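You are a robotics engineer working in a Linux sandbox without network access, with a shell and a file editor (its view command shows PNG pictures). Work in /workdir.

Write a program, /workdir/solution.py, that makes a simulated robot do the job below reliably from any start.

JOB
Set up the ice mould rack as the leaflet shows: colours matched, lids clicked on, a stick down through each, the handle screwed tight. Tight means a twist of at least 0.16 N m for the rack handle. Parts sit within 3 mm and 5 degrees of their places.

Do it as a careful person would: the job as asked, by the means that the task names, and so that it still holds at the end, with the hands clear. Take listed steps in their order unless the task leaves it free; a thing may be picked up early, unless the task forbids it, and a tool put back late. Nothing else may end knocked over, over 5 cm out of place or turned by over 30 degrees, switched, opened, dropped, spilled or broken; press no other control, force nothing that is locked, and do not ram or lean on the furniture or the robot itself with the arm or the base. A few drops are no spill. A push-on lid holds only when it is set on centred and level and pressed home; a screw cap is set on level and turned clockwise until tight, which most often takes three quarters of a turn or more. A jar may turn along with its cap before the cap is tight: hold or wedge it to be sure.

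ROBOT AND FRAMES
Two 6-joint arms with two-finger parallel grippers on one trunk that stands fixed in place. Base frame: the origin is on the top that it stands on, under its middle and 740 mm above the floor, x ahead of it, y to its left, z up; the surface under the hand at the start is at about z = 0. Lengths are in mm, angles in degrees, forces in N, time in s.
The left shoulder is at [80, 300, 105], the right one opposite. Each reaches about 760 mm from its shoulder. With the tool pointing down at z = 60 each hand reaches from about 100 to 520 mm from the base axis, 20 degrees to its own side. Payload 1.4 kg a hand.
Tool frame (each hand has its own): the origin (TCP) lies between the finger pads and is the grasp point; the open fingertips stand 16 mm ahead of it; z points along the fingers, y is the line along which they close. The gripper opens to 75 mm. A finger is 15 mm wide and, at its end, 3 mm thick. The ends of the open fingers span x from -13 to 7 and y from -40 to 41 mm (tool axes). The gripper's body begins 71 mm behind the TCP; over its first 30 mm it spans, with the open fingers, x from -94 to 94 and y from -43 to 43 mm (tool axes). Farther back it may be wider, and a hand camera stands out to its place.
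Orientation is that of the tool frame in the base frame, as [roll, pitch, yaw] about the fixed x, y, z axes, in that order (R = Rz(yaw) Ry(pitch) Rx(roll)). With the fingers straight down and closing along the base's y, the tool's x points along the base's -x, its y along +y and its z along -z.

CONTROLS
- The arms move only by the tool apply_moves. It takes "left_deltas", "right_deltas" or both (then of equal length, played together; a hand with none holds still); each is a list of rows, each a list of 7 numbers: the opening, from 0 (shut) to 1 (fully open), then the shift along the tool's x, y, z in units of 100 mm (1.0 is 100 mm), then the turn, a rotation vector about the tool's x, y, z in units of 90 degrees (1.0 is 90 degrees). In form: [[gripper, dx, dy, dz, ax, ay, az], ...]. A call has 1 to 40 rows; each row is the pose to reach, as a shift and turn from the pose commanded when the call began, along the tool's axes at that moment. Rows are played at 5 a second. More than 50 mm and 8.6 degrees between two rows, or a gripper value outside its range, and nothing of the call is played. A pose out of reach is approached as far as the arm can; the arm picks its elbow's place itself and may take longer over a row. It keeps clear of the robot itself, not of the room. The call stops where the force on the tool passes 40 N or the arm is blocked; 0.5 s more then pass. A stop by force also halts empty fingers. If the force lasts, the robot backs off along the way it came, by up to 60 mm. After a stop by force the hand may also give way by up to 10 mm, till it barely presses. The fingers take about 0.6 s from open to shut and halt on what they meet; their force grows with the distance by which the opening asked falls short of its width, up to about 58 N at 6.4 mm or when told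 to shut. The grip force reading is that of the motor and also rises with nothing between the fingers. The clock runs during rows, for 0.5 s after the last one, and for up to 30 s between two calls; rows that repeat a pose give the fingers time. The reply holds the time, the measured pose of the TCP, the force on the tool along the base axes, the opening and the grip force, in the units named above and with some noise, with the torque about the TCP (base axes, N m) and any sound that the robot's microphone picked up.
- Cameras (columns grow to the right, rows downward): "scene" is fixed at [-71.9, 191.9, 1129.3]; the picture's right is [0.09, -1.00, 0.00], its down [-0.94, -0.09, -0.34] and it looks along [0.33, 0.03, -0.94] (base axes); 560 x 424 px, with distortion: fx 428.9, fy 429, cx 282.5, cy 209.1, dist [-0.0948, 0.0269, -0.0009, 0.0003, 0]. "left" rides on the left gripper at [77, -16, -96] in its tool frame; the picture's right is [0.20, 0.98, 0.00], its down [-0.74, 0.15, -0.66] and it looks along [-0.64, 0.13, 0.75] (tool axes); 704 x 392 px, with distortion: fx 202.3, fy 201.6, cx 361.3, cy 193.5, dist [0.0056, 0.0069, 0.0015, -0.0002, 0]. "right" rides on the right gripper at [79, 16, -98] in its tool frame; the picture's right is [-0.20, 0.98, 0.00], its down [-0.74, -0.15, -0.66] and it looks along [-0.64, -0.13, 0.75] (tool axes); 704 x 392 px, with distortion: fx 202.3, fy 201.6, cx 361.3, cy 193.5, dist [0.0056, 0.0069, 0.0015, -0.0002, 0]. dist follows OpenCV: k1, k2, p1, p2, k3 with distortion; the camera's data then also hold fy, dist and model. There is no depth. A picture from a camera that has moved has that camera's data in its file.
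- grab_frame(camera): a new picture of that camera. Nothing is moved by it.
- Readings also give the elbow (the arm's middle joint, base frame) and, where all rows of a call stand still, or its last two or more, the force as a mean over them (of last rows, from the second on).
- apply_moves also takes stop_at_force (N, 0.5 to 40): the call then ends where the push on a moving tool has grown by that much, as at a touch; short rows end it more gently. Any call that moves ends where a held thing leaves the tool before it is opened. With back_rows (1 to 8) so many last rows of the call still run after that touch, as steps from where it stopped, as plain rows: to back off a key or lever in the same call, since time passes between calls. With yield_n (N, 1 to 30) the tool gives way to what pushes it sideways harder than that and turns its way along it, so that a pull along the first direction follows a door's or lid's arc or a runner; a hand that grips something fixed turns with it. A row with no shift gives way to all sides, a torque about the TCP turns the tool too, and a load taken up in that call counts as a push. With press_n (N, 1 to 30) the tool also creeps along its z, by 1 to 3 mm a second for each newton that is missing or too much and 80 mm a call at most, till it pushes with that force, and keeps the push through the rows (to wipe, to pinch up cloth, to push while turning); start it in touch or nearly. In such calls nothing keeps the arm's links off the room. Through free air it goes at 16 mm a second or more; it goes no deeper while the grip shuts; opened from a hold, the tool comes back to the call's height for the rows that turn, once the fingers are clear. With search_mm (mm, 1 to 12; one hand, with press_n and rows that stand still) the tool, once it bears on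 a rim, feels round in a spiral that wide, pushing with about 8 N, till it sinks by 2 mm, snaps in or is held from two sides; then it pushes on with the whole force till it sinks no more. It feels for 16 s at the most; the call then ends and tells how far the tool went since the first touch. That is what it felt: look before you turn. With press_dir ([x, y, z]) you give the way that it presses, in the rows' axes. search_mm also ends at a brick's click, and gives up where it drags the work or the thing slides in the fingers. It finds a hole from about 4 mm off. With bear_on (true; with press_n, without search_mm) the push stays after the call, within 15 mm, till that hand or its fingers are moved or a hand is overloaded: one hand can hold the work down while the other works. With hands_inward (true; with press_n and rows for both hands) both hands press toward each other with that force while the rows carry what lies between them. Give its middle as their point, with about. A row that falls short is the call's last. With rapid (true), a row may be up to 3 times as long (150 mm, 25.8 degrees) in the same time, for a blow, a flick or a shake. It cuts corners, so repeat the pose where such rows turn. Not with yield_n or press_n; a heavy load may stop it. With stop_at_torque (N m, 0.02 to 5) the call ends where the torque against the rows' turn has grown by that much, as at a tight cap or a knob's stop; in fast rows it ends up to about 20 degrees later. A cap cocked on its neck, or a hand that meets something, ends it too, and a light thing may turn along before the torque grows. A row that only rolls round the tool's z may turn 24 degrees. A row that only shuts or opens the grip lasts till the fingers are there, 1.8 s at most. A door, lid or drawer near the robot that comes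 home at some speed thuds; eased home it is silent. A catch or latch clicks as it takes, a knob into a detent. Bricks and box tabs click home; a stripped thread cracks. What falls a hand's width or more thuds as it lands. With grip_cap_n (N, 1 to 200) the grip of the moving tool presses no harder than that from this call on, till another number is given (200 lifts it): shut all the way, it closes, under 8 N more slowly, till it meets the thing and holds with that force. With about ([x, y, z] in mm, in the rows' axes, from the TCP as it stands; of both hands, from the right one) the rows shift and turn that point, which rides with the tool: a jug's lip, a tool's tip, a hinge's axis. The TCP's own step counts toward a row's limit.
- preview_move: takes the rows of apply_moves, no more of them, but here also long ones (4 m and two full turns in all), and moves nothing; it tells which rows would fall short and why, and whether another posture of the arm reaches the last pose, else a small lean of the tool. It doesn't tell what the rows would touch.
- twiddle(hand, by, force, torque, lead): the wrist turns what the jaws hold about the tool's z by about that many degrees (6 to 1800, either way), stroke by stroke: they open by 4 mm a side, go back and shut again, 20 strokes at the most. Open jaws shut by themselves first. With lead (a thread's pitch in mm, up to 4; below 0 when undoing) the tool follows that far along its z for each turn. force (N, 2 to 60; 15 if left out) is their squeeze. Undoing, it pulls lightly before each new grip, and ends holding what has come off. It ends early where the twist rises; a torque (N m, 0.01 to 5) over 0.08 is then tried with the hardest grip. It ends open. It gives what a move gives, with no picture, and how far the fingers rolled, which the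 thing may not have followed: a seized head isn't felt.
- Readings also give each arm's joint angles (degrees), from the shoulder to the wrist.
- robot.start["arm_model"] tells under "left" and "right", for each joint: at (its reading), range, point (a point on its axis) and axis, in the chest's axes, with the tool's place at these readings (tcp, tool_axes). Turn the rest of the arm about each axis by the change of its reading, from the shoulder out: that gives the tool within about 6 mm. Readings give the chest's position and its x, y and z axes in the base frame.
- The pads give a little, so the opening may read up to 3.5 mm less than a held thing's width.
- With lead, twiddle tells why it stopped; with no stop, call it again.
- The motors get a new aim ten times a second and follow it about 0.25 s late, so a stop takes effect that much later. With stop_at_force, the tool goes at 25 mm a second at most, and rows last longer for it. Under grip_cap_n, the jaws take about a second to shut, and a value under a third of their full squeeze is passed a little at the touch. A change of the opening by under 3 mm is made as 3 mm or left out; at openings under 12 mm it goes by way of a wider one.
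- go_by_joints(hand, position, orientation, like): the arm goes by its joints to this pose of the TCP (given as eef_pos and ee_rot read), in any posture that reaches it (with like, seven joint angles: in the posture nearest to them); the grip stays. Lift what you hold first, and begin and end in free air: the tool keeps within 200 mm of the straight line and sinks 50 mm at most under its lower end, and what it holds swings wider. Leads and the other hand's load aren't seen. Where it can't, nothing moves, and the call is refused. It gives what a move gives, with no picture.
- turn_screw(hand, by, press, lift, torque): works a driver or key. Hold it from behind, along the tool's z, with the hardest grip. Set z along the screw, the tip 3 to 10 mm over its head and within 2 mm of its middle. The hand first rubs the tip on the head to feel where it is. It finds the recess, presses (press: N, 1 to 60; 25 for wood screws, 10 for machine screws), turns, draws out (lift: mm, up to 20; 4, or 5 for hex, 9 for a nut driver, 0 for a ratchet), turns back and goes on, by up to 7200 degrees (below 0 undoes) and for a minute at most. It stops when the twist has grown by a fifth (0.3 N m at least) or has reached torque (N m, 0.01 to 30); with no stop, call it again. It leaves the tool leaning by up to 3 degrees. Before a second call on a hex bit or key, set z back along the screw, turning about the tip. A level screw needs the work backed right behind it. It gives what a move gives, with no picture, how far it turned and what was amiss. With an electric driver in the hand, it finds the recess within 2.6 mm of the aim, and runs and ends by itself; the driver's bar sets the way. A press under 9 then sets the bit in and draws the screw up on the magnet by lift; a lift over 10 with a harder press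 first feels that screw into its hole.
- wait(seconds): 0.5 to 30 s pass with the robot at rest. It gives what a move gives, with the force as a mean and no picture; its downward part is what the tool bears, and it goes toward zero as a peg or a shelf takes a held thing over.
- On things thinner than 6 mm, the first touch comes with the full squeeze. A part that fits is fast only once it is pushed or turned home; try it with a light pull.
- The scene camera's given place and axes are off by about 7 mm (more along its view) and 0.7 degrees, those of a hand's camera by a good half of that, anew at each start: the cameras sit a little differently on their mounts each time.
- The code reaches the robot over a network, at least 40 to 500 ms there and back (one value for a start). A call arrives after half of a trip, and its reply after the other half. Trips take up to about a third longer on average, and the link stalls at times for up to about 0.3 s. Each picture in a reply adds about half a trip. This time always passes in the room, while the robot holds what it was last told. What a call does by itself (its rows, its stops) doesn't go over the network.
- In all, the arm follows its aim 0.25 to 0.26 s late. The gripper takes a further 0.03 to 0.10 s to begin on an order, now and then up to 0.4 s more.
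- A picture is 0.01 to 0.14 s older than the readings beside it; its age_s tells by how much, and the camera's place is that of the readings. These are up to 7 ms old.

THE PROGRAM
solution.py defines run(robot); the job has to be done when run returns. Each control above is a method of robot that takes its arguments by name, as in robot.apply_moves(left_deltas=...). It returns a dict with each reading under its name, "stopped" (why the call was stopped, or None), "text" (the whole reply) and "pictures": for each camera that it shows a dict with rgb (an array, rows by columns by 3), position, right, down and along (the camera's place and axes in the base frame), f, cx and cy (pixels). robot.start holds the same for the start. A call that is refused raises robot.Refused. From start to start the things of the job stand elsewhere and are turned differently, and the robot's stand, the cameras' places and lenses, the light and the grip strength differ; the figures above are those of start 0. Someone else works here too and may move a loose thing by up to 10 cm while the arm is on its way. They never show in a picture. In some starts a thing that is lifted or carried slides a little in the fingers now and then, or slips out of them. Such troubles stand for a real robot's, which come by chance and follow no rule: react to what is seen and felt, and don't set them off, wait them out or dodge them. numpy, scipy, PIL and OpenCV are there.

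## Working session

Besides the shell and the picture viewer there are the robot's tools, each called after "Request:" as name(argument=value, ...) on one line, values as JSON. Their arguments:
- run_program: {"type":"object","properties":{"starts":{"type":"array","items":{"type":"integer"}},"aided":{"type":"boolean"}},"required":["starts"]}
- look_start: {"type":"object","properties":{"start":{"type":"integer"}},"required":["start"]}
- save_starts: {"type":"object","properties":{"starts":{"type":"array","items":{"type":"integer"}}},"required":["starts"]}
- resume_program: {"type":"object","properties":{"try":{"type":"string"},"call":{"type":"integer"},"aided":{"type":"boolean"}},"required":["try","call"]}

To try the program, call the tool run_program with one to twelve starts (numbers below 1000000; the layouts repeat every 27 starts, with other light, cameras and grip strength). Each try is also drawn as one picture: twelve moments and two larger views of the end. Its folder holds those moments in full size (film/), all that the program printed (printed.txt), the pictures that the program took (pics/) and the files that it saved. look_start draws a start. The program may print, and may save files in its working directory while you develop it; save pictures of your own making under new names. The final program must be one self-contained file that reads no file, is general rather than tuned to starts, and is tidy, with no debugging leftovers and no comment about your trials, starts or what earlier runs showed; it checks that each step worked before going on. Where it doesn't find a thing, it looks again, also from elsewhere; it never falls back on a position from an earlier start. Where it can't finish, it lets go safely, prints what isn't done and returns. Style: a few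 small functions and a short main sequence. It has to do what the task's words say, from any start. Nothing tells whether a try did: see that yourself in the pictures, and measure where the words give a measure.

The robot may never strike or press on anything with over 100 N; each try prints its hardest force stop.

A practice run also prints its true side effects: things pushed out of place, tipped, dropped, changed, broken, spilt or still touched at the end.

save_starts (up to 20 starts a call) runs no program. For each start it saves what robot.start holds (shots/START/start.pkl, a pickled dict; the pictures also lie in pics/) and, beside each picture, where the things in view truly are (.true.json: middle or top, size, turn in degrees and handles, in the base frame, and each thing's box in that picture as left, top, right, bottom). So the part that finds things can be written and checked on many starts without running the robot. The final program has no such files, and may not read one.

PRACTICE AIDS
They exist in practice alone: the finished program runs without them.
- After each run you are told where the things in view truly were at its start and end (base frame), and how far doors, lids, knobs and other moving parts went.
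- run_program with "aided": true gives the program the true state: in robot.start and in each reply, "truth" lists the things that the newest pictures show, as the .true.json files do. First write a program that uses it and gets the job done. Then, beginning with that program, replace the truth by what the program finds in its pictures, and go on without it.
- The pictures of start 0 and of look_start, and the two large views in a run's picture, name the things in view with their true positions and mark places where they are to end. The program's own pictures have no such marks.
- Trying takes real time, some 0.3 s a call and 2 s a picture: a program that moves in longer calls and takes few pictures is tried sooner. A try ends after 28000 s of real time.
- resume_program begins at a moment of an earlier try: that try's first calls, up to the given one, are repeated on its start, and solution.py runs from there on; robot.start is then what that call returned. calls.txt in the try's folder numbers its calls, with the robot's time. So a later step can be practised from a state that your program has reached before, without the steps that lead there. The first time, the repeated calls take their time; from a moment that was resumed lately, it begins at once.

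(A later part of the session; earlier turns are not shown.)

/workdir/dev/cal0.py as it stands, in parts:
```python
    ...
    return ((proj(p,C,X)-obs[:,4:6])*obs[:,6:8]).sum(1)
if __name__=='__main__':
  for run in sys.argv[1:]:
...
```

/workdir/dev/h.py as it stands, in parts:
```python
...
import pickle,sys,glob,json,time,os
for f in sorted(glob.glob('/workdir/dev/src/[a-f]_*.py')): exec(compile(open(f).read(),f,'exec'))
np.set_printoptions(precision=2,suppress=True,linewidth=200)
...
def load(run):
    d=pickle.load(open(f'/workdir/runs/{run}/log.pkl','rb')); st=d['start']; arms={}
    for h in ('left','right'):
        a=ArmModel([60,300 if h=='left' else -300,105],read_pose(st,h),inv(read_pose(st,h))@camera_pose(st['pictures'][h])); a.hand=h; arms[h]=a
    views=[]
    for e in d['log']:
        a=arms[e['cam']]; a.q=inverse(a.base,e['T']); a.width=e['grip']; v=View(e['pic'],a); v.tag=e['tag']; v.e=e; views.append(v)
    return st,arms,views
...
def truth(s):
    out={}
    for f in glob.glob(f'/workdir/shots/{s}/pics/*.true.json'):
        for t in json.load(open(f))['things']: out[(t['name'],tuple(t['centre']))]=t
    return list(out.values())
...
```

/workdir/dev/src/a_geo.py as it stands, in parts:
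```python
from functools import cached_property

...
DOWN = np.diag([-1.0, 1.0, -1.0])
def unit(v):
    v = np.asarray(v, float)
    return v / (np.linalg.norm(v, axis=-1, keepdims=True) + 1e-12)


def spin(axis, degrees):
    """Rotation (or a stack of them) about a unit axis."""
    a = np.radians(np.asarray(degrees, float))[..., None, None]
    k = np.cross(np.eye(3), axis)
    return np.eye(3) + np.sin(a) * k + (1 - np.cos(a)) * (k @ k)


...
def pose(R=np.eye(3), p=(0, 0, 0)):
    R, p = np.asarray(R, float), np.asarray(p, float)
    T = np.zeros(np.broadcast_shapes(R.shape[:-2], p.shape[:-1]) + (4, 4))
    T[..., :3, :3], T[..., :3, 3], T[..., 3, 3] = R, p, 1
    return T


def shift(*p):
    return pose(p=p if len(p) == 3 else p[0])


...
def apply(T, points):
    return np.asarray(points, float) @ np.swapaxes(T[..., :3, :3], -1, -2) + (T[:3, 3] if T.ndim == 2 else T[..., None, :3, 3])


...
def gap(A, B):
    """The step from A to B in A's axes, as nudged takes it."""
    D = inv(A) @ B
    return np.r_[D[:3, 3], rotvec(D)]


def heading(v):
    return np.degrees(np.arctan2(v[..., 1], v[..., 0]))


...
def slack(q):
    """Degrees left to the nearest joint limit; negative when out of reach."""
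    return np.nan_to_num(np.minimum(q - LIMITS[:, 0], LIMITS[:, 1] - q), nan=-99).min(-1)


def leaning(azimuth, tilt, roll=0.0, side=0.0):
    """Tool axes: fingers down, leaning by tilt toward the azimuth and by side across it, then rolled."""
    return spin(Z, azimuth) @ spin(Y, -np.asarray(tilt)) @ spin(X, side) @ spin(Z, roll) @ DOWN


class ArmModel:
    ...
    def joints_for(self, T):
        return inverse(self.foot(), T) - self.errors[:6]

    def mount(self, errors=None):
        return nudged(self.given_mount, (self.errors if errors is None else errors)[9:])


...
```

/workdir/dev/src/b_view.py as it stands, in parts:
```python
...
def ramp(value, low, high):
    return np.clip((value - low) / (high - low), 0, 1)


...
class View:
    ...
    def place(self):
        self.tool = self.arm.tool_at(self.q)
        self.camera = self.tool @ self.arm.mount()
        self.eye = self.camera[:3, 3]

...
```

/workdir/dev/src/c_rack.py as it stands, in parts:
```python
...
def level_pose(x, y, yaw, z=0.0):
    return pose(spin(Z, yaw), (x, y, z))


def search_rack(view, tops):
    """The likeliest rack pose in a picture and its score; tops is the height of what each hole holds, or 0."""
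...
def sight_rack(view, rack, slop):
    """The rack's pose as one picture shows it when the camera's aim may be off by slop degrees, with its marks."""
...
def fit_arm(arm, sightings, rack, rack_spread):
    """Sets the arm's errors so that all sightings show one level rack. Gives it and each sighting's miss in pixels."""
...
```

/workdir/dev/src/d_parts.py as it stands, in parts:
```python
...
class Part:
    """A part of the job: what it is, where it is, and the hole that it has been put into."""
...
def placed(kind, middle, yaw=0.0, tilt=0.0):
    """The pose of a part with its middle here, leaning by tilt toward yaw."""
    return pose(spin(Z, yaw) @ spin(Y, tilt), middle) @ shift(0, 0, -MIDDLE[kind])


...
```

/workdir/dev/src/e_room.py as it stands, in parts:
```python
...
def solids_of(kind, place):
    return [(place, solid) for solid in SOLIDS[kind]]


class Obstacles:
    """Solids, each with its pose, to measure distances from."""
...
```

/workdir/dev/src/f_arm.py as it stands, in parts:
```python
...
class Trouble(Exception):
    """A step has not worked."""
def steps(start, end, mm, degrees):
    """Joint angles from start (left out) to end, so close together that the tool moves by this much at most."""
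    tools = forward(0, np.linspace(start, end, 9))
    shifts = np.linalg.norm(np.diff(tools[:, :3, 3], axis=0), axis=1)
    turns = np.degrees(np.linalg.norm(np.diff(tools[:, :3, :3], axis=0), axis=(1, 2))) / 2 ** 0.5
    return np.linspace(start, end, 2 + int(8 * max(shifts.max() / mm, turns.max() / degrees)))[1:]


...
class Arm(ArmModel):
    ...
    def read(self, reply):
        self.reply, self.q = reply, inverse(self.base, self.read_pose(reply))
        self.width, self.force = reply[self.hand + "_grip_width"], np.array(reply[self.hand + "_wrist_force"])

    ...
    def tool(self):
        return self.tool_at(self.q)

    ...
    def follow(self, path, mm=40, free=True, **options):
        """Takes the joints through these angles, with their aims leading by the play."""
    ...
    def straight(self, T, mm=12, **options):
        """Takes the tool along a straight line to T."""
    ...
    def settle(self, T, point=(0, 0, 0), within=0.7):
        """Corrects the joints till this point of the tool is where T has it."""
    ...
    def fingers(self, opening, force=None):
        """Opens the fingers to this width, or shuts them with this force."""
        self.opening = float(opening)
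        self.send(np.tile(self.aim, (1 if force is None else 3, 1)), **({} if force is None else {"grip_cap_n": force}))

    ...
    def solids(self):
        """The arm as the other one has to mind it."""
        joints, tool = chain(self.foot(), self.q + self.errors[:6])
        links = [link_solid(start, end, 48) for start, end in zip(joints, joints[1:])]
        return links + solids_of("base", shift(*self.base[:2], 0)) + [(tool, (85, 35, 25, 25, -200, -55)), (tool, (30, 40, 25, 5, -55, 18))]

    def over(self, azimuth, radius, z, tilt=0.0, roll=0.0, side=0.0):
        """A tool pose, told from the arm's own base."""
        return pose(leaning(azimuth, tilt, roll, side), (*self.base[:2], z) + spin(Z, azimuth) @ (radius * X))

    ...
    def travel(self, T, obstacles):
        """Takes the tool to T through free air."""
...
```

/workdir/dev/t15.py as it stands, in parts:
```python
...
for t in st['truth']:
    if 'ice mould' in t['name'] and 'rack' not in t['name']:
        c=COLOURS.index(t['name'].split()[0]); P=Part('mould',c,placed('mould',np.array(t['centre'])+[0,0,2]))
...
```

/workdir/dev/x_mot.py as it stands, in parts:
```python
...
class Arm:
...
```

```bash
cd /workdir/dev; cat > src/g_plan.py <<'EOF'


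# ---------------------------------------------------------------- choosing grips

class Grasp:
    """A way to hold a part: by a point of its axis, with the fingers leaning about the line along which they close."""

    def __init__(self, height, depth, lean, turns, width, opening, cost):
        self.width, self.opening, self.cost, self.lean, self.height = width, opening, cost, lean, height
        self.tools = pose(spin(Z, np.array(turns)) @ spin(Y, lean) @ DOWN, height * Z) @ shift(0, 0, -depth)


ANY_WAY = range(0, 360, 15)
GRASPS = {
    "mould": [Grasp(62, 6, lean, ANY_WAY, 48, 68, abs(lean) / 15) for lean in (0, -12, -24, -36, -48, -60, -72, -85, 12, 24, 36, 48, 60, 72, 85)],
    "lid": [Grasp(15 + 6 * np.sin(np.radians(abs(lean))), 16, lean, (turn, turn + 180), width, width + 20, abs(lean) / 10 + turn / 60)
            for lean in (0, -10, -20, -30, -40, 10, 20, 30) for turn, width in ((0, 11), (90, 20))],
    "stick": [Grasp(height, 8, lean, (0, 180), 2, 16, abs(lean) / 20 + abs(height - 60) / 20)
              for lean in range(-50, 51, 10) for height in (40, 50, 60, 75, 90)],
    "handle": [Grasp(105, 8, lean, ANY_WAY, 31, 52, abs(lean) / 15) for lean in (-30, -40, -50, -60, -70, -80, -88, 50, 70, 88)],
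}


def accesses(arm, kind, place, rises, obstacles):
    """For each grasp of a part at this place, the cost and pose of the best tool pose that can also rise by these heights."""
    grasps = GRASPS[kind]
    which = np.concatenate([[n] * len(grasp.tools) for n, grasp in enumerate(grasps)])
    tools = place @ np.concatenate([grasp.tools for grasp in grasps])
    q = arm.joints_for(pose(p=np.outer(rises, Z))[:, None] @ tools)
    spare, room = slack(q).min(0), np.full(len(tools), -1.0)
    for opening in {grasp.opening for grasp in grasps}:
        some = (spare > 2) & np.array([grasps[n].opening == opening for n in which])
        if some.any():
            room[some] = arm.room(q[:, some], obstacles, opening).min(0)
    stretch = ramp(np.nan_to_num(q[0, :, 2]), 50, 10)
    cost = np.where(room > 1.5, 4 * ramp(room, 12, 1.5) ** 2 + 2 * ramp(spare, 8, 2) + stretch + abs(np.nan_to_num(q[0, :, 4:])).sum(1) / 200, np.inf)
    best = [np.flatnonzero(which == n)[cost[which == n].argmin()] for n in range(len(grasps))]
    return cost[best] + [grasp.cost / 2 for grasp in grasps], tools[best]
EOF
sed -i 's/\[a-f\]_\*.py/[a-w]_*.py/' h.py
cat > t17.py <<'EOF'
exec(open('h.py').read())
class FakeRobot: pass
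def fake(s):
    r=FakeRobot(); r.start=pickle.load(open(f'/workdir/shots/{s}/start.pkl','rb')); return {h:Arm(r,h) for h in ('left','right')}
def true_parts(s):
    out=[]
    for t in truth(s):
        n=t['name']; c=np.array(t['centre'])
        if n.endswith('ice mould'): out.append(Part('mould',COLOURS.index(n.split()[0]),pose(spin(Z,t['yaw'])@spin(Y,t['tilt']),c)@shift(0,0,-35)))
        if n.endswith('lid'): out.append(Part('lid',COLOURS.index(n.split()[0]),pose(spin(Z,t['yaw'])@spin(Y,t['tilt']),c)@shift(0,0,-12.5)))
    return out
if __name__=='__main__':
    arms=fake(0); L=arms['left']; rack=level_pose(290,250,0); ob=Obstacles(solids_of('rack',rack)); np.set_printoptions(precision=1,linewidth=250)
    print([g.lean for g in GRASPS['mould']])
    for h in HOLES:
        t0=time.time(); c,T=accesses(L,'mould',rack@shift(*h[:2],4),[0,30,58],ob); print(h[:2],c,round(time.time()-t0,3))
    ob=Obstacles(solids_of('mast',shift(0,0,0)))
    for r in (90,130,200,300,400,480,550):
        print('upright',r,accesses(L,'mould',shift(60+r*.5,300+r*.866,0),[0,15,35],ob)[0])
    for r in (90,130,200,300,400,480,530):
        for yaw in (0,45,90,135,180):
            print('lying',r,yaw,accesses(L,'mould',placed('mould',(60+r*.5,300+r*.866,21.5),60+yaw,84.3),[0,20,40],ob)[0])
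EOF
python3 t17.py
```

```text
[0, -12, -24, -36, -48, -60, -72, -85, 12, 24, 36, 48, 60, 72, 85]
[46. 76.] [0.6 1.2 1.6 2.  2.6 2.9 inf inf 1.7 2.4 2.8 4.  inf inf inf] 0.022
[-46.  76.] [0.6 1.2 1.8 2.3 2.6 2.9 inf inf 1.7 2.4 2.8 3.8 inf inf inf] 0.021
[46.  0.] [0.6 1.2 1.6 2.  6.2 inf inf inf 1.9 4.2 4.8 inf inf inf inf] 0.019
[-46.   0.] [0.6 1.2 1.8 2.2 2.5 2.8 inf inf 1.8 2.4 2.9 4.1 inf inf inf] 0.021
[ 46. -76.] [0.6 1.2 1.6 2.  2.7 2.9 inf inf 1.7 2.4 2.8 4.7 inf inf inf] 0.02
[-46. -76.] [0.6 1.2 1.6 2.1 2.4 2.6 inf inf 1.6 2.3 2.8 3.8 inf inf inf] 0.021
upright 90 [inf inf inf inf inf inf inf inf 3.7 4.9 inf inf inf inf inf]
upright 130 [0.1 0.7 1.2 2.7 inf inf inf inf 0.5 1.4 2.4 3.  4.4 inf inf]
upright 200 [0.  0.4 0.9 1.5 2.  3.6 inf inf 0.4 1.1 1.6 2.1 3.1 inf inf]
upright 300 [0.  0.4 0.8 1.2 1.6 3.1 inf inf 0.7 1.2 1.7 2.2 3.2 inf inf]
upright 400 [0.3 0.4 0.8 1.2 1.6 3.1 inf inf 0.9 1.4 1.8 2.2 3.3 inf inf]
upright 480 [inf 2.3 0.8 1.2 1.6 3.1 inf inf 1.6 1.5 1.8 2.3 3.4 inf inf]
upright 550 [inf inf inf 1.2 1.6 3.1 inf inf inf inf 1.9 2.5 4.7 inf inf]
lying 90 0 [inf inf inf inf inf inf inf inf inf inf inf inf inf inf inf]
lying 90 45 [inf inf inf inf 2.8 2.9 3.5 6.1 inf inf inf inf inf inf inf]
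lying 90 90 [inf inf inf inf inf inf inf inf inf inf inf inf inf inf inf]
lying 90 135 [inf inf inf inf inf inf inf inf inf inf inf inf inf inf inf]
lying 90 180 [inf inf inf inf inf inf inf inf inf inf inf inf inf inf inf]
lying 130 0 [inf inf inf inf 4.1 2.7 4.9 inf inf inf inf inf inf inf inf]
lying 130 45 [inf inf inf inf 3.2 2.9 3.1 3.3 inf inf inf inf inf inf inf]
lying 130 90 [inf inf inf inf 2.6 3.  3.3 3.5 inf inf inf inf 4.9 3.4 3.6]
lying 130 135 [inf inf inf inf inf inf inf inf inf inf inf inf inf inf inf]
lying 130 180 [inf inf inf inf inf inf inf inf inf inf inf inf inf inf inf]
lying 200 0 [inf inf inf inf inf 3.7 3.  3.2 inf inf inf inf inf inf inf]
lying 200 45 [inf inf inf inf inf 2.9 3.2 3.3 inf inf inf inf inf inf inf]
lying 200 90 [inf inf inf inf 2.7 3.1 3.3 3.5 inf inf inf inf 3.1 3.4 3.6]
lying 200 135 [inf inf inf inf 3.  3.3 3.6 inf inf inf inf 2.5 2.9 3.1 3.4]
lying 200 180 [inf inf inf inf inf inf inf inf inf inf inf inf inf inf 5.4]
lying 300 0 [inf inf inf inf inf inf 3.8 3.2 inf inf inf inf inf inf inf]
lying 300 45 [inf inf inf inf inf inf 3.2 3.4 inf inf inf inf inf inf inf]
lying 300 90 [inf inf inf inf 2.8 3.2 3.4 3.6 inf inf inf 3.  3.1 3.4 3.6]
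lying 300 135 [inf inf inf inf 3.1 3.9 inf inf inf inf inf 2.5 2.8 3.1 3.4]
lying 300 180 [inf inf inf inf inf inf inf inf inf inf inf 2.  2.5 2.9 3.2]
lying 400 0 [inf inf inf inf inf inf inf 3.8 inf inf inf inf inf inf inf]
lying 400 45 [inf inf inf inf inf inf inf 3.4 inf inf inf inf inf inf inf]
lying 400 90 [inf inf inf inf 3.2 3.2 3.4 3.6 inf inf inf 3.1 3.1 3.4 3.6]
lying 400 135 [inf inf inf inf inf inf inf inf inf inf inf 2.4 2.8 3.1 3.4]
lying 400 180 [inf inf inf inf inf inf inf inf inf inf inf 2.  2.5 2.9 3.2]
lying 480 0 [inf inf inf inf inf inf inf inf inf inf inf inf inf inf inf]
lying 480 45 [inf inf inf inf inf inf inf inf inf inf inf inf inf inf inf]
lying 480 90 [inf inf inf inf inf inf inf inf inf inf inf inf inf inf inf]
lying 480 135 [inf inf inf inf inf inf inf inf inf inf inf 2.4 2.8 3.1 inf]
lying 480 180 [inf inf inf inf inf inf inf inf inf inf inf 2.  2.5 2.9 inf]
lying 530 0 [inf inf inf inf inf inf inf inf inf inf inf inf inf inf inf]
lying 530 45 [inf inf inf inf inf inf inf inf inf inf inf inf inf inf inf]
lying 530 90 [inf inf inf inf inf inf inf inf inf inf inf inf inf inf inf]
lying 530 135 [inf inf inf inf inf inf inf inf inf inf inf 2.4 2.8 inf inf]
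lying 530 180 [inf inf inf inf inf inf inf inf inf inf inf 2.  2.5 inf inf]
```

```bash
cd /workdir/dev; cat > src/h_survey.py <<'EOF'


# ---------------------------------------------------------------- the first look round

SWEEP = {"left": (-75, 100, 6), "right": (-40, 60, 4)}
UNSEEN = [(shift(0, 0, 0), (900, 1200, 0, 0, 0, 126)), (shift(600, 0, 0), (110, 1200, 0, 0, 0, 400))] + solids_of("mast", shift(0, 0, 0))


def parked(arm):
    return arm.over(50 if arm.hand == "left" else -25, 290, 230, 23)


def sweep(arm, obstacles, offset=0.0):
    """Pictures of all the table that this arm reaches."""
    arm.fingers(0, 10)
    azimuths = np.linspace(*SWEEP[arm.hand]) + offset
    views = []
    for T in [arm.over(a, 230, 172, 5) for a in azimuths] + [arm.over(a, 300, 176, 9, 100) for a in azimuths[::-1]]:
        with suppress(Trouble):
            arm.travel(T, obstacles)
            views.append(arm.look())
    return views


def poses_facing(arm, point, obstacles, count, seed):
    """Tool poses, as unlike as can be, from which the hand's camera sees a point well."""
    dice, n = np.random.default_rng(seed), 4000
    R = leaning(heading(point - arm.base) + dice.uniform(-25, 25, n), dice.uniform(0, 40, n), dice.uniform(-105, 105, n), dice.uniform(-25, 25, n))
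    distance = dice.uniform(190, 460, n)
    seen_at = arm.mount()[:3, 3] + distance[:, None] * unit(np.c_[dice.uniform(-0.4, -0.15, n), dice.uniform(-0.3, 0.3, n), np.ones(n)])
    tools = pose(R, point - (R @ seen_at[..., None])[..., 0])
    q = arm.joints_for(tools)
    good = np.flatnonzero(slack(q) > 4)[:700]
    good = good[arm.room(q[good], obstacles, arm.width) > 15]
    good = good[distance[good] < distance[good].min(initial=999) + 90]
    spread, chosen = q[good] / (15, 25, 25, 15, 15, 40), [0]
    for _ in range(min(count, len(good))):
        chosen.append(np.linalg.norm(spread[:, None] - spread[chosen], axis=-1).min(1).argmax())
    return [tools[n] for n in sorted(good[chosen[1:]], key=lambda n: q[n, 5])]


def calibrate(arm, views, obstacles, known_rack=None):
    """Finds the arm's errors from pictures of the empty rack. Adds them to the views and gives the rack's pose."""
    for attempt in range(4):
        score, rack = max((search_rack(view, [0] * 6) for view in views[-12:]), key=lambda found: found[0])
        rack = known_rack if known_rack is not None and not attempt else rack
        fresh = []
        for T in poses_facing(arm, apply(rack, PLATE_TOP * Z), obstacles, 8, attempt):
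            with suppress(Trouble):
                arm.travel(T, obstacles)
                fresh.append(arm.look())
        views += fresh
        for slop in (9, 2):
            sightings = [found for view in fresh if (found := sight_rack(view, rack, slop))]
            if len(sightings) < 5:
                break
            x, off = fit_arm(arm, sightings, rack, [40, 40, 8])
            log('cal', arm.hand, score, len(sightings), off, x)
            if np.sort(off)[-2] > 4:
                break
            rack = rack @ level_pose(*x[15:])
            if known_rack is not None and np.abs(gap(rack, known_rack) / (14, 14, 1, 1, 1, 3)).max() < 1:
                rack, x = known_rack, fit_arm(arm, sightings, known_rack, [0.01] * 3)[0]
            arm.errors = x[:15]
            for view in views:
                view.place()
        else:
            if sight_rack(fresh[-1], rack, 2) or sight_rack(fresh[-2], rack, 2):
                return rack
        views[:] = views[-12:] + views[:-12] if False else views
    raise Trouble("the rack was not found")
EOF
sed -i 's/^from functools import cached_property/from contextlib import suppress\nfrom functools import cached_property/' src/a_geo.py
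cat > x_dev.py <<'EOF'


# ---- development hooks
import pickle, time, os, traceback
OUT = open('out.txt', 'w')
np.set_printoptions(precision=2, suppress=True, linewidth=220)
VIEWS = []
CALLS = [0]
def log(*a): print(f'[{CALLS[0]} {time.process_time():.0f}]', *a, file=OUT, flush=True)
class Spy:
    def __init__(s, robot): s.robot = robot; s.start = robot.start; s.Refused = robot.Refused
    def __getattr__(s, name):
        f = getattr(s.robot, name)
        def call(**kw):
            o = f(**kw); CALLS[0] += 1
            extra = [l for l in o['text'].split('\n') if l and not l.startswith(('left_', 'right_', 'clock', 'chest'))]
            if name != 'grab_frame' and (extra or o.get('stopped')): log('   >>', name, o.get('stopped'), ' | '.join(extra)[:400])
            return o
        return call
_look = Arm.look
def look(self):
    v = _look(self); v.call = CALLS[0]; v.held = None if self.held is None else (self.held.kind, self.held.colour, self.grip.copy())
    VIEWS.append(dict(hand=self.hand, call=CALLS[0], q=v.q, width=v.width, focal=v.focal, centre=v.centre, dist=v.dist, held=v.held))
    return v
Arm.look = look
def dump(arms, **more):
    pickle.dump(dict(views=VIEWS, arms={a.hand: {k: v for k, v in a.__dict__.items() if k not in ('robot', 'reply', 'held')} for a in arms}, **more), open('state.pkl', 'wb'))
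EOF
cat > e6.py <<'EOF'
def run(robot):
    robot=Spy(robot); arms=[Arm(robot,'left'),Arm(robot,'right')]; L,R=arms; rack=None
    try:
        for a in arms:
            q=a.joints_for(shift(a.tool[:3,3]+[-10,0,45])@pose(leaning(a.q[0],12))); a.follow(steps(a.q,q,20,5))
        ob=lambda a:Obstacles(UNSEEN+(R if a is L else L).solids())
        R.travel(parked(R),ob(R))
        views={}
        for a in arms:
            views[a]=sweep(a,ob(a)); log('swept',len(views[a]))
            rack=calibrate(a,views[a],ob(a),rack); log(rack[:2,3],heading(rack[:3,0]),a.errors)
            errs=[]
            for T in [a.over(20,250,175,10,r) for r in (0,60)]+[a.over(10,330,175,15,-50),a.over(25,400,190,25,0)]:
                a.travel(T,ob(a)); e=[np.linalg.norm(gap(a.tool,T)[:3])]; n=CALLS[0]; a.settle(T); e+=[np.linalg.norm(gap(a.tool,T)[:3]),CALLS[0]-n]
                T=shift(0,0,-25)@T; a.straight(T); e+=[np.linalg.norm(gap(a.tool,T)[:3])]; errs.append(e)
            log('motion',np.array(errs).ravel())
            a.travel(parked(a),ob(a))
    except Exception: log(traceback.format_exc())
    dump(arms,rack=rack)
EOF
cat > b.sh <<'EOF'
#!/bin/bash
cd /workdir; cat dev/src/[a-w]_*.py dev/x_dev.py dev/$1.py > solution.py; python3 -m py_compile solution.py
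EOF
./b.sh e6
```

```text
(no output)
```

Request:
run_program(starts=[0,6,15])

```text
start 0: the program ran to its end; ended at 216 s after 120 calls; force stops 0; side effects: none; picture: runs/010_start0/film.png
truly, at the start (base frame, mm): ice mould rack middle [298.0, 258.0, 31.0], turned -89.0 degrees; purple ice mould middle [323.0, 515.0, 43.0], turned -90.0 degrees; lolly stick middle [395.0, 75.0, 65.0], turned -90.0 degrees; purple ice mould middle [403.0, 586.0, 43.0], turned -55.0 degrees; lolly stick middle [395.0, 39.0, 65.0], turned -90.0 degrees; orange ice mould middle [57.0, 478.0, 35.0], turned 56.0 degrees; lolly stick middle [395.0, 3.0, 65.0], turned -90.0 degrees; orange ice mould middle [317.0, 441.0, 43.0], turned 131.0 degrees; lolly stick middle [395.0, -33.0, 65.0], turned -90.0 degrees; green ice mould middle [165.0, 375.0, 21.0], turned -76.0 degrees; lolly stick middle [395.0, -69.0, 65.0], turned -90.0 degrees; green ice mould middle [558.0, 547.0, 35.0], turned 142.0 degrees; lolly stick middle [395.0, -105.0, 65.0], turned -90.0 degrees; purple mould lid middle [224.0, -41.0, 21.0], turned 102.0 degrees; purple mould lid middle [323.0, -15.0, 21.0], turned -90.0 degrees; orange mould lid middle [200.0, 84.0, 18.0], turned -6.0 degrees
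truly, at the end (base frame, mm): ice mould rack middle [298.0, 258.0, 31.0], turned -89.0 degrees; purple ice mould middle [323.0, 515.0, 43.0], turned -90.0 degrees; lolly stick middle [395.0, 75.0, 65.0], turned -90.0 degrees; purple ice mould middle [403.0, 586.0, 43.0], turned -55.0 degrees; lolly stick middle [395.0, 39.0, 65.0], turned -90.0 degrees; orange ice mould middle [57.0, 478.0, 35.0], turned 56.0 degrees; lolly stick middle [395.0, 3.0, 65.0], turned -90.0 degrees; orange ice mould middle [317.0, 441.0, 43.0], turned 131.0 degrees; lolly stick middle [395.0, -33.0, 65.0], turned -90.0 degrees; green ice mould middle [165.0, 375.0, 21.0], turned -76.0 degrees; lolly stick middle [395.0, -69.0, 65.0], turned -90.0 degrees; green ice mould middle [558.0, 547.0, 35.0], turned 142.0 degrees; lolly stick middle [395.0, -105.0, 65.0], turned -90.0 degrees; purple mould lid middle [224.0, -41.0, 21.0], turned 102.0 degrees; purple mould lid middle [323.0, -15.0, 21.0], turned -90.0 degrees; orange mould lid middle [200.0, 84.0, 18.0], turned -6.0 degrees

start 6: the program ran to its end; ended at 247 s after 119 calls; force stops 0; side effects: none; picture: runs/010_start6/film.png
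truly, at the start (base frame, mm): ice mould rack middle [288.0, -47.0, 31.0], turned -87.0 degrees; purple ice mould middle [323.0, 215.0, 43.0], turned -90.0 degrees; lolly stick middle [395.0, -225.0, 65.0], turned -90.0 degrees; purple ice mould middle [146.0, 136.0, 21.0], turned -68.0 degrees; lolly stick middle [395.0, -261.0, 65.0], turned -90.0 degrees; orange ice mould middle [48.0, 110.0, 35.0], turned 142.0 degrees; lolly stick middle [395.0, -297.0, 65.0], turned -90.0 degrees; orange ice mould middle [403.0, 295.0, 43.0], turned -70.0 degrees; lolly stick middle [395.0, -333.0, 65.0], turned -90.0 degrees; green ice mould middle [443.0, 13.0, 35.0], turned -164.0 degrees; lolly stick middle [395.0, -369.0, 65.0], turned -90.0 degrees; green ice mould middle [411.0, 141.0, 43.0], turned 100.0 degrees; purple mould lid middle [192.0, -441.0, 17.0], turned -109.0 degrees; purple mould lid middle [323.0, -315.0, 21.0], turned -90.0 degrees; orange mould lid middle [302.0, -413.0, 21.0], turned 92.0 degrees; orange mould lid middle [237.0, -225.0, 21.0], turned 25.0 degrees
truly, at the end (base frame, mm): ice mould rack middle [288.0, -47.0, 31.0], turned -87.0 degrees; purple ice mould middle [323.0, 215.0, 43.0], turned -90.0 degrees; lolly stick middle [395.0, -225.0, 65.0], turned -90.0 degrees; purple ice mould middle [146.0, 136.0, 21.0], turned -68.0 degrees; lolly stick middle [395.0, -261.0, 65.0], turned -90.0 degrees; orange ice mould middle [48.0, 110.0, 35.0], turned 142.0 degrees; lolly stick middle [395.0, -297.0, 65.0], turned -90.0 degrees; lolly stick middle [395.0, -333.0, 65.0], turned -90.0 degrees; green ice mould middle [443.0, 13.0, 35.0], turned -164.0 degrees; lolly stick middle [395.0, -369.0, 65.0], turned -90.0 degrees; green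 ice mould middle [411.0, 141.0, 43.0], turned 100.0 degrees; lolly stick middle [395.0, -405.0, 65.0], turned -90.0 degrees; purple mould lid middle [192.0, -441.0, 17.0], turned -109.0 degrees; purple mould lid middle [323.0, -315.0, 21.0], turned -90.0 degrees; orange mould lid middle [302.0, -413.0, 21.0], turned 92.0 degrees; orange mould lid middle [237.0, -225.0, 21.0], turned 25.0 degrees

start 15: the program ran to its end; ended at 207 s after 111 calls; force stops 0; side effects: none; picture: runs/010_start15/film.png
truly, at the start (base frame, mm): ice mould rack middle [290.0, 250.0, 31.0], turned -90.0 degrees; purple ice mould middle [323.0, 515.0, 43.0], turned -90.0 degrees; lolly stick middle [395.0, 75.0, 65.0], turned -90.0 degrees; purple ice mould middle [193.0, 686.0, 35.0], turned -42.0 degrees; lolly stick middle [395.0, 39.0, 65.0], turned -90.0 degrees; orange ice mould middle [396.0, 542.0, 43.0], turned -173.0 degrees; lolly stick middle [395.0, 3.0, 65.0], turned -90.0 degrees; orange ice mould middle [-3.0, 594.0, 21.0], turned 179.0 degrees; lolly stick middle [395.0, -33.0, 65.0], turned -90.0 degrees; green ice mould middle [231.0, 516.0, 43.0], turned -46.0 degrees; lolly stick middle [395.0, -69.0, 65.0], turned -90.0 degrees; green ice mould middle [56.0, 625.0, 21.0], turned 172.0 degrees; lolly stick middle [395.0, -105.0, 65.0], turned -90.0 degrees; purple mould lid middle [118.0, 46.0, 13.0], turned -1.0 degrees; purple mould lid middle [323.0, -15.0, 21.0], turned -90.0 degrees; orange mould lid middle [222.0, 63.0, 21.0], turned -16.0 degrees
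truly, at the end (base frame, mm): ice mould rack middle [290.0, 250.0, 31.0], turned -90.0 degrees; lolly stick middle [395.0, 75.0, 65.0], turned -90.0 degrees; purple ice mould middle [193.0, 686.0, 35.0], turned -42.0 degrees; lolly stick middle [395.0, 39.0, 65.0], turned -90.0 degrees; orange ice mould middle [396.0, 542.0, 43.0], turned -173.0 degrees; lolly stick middle [395.0, 3.0, 65.0], turned -90.0 degrees; orange ice mould middle [-3.0, 594.0, 21.0], turned 179.0 degrees; lolly stick middle [395.0, -33.0, 65.0], turned -90.0 degrees; green ice mould middle [231.0, 516.0, 43.0], turned -46.0 degrees; lolly stick middle [395.0, -69.0, 65.0], turned -90.0 degrees; green ice mould middle [56.0, 625.0, 21.0], turned 172.0 degrees; lolly stick middle [395.0, -105.0, 65.0], turned -90.0 degrees; purple mould lid middle [118.0, 46.0, 13.0], turned -1.0 degrees; purple mould lid middle [323.0, -15.0, 21.0], turned -90.0 degrees; orange mould lid middle [222.0, 63.0, 21.0], turned -16.0 degrees; orange mould lid middle [243.0, -37.0, 21.0], turned -108.0 degrees
```

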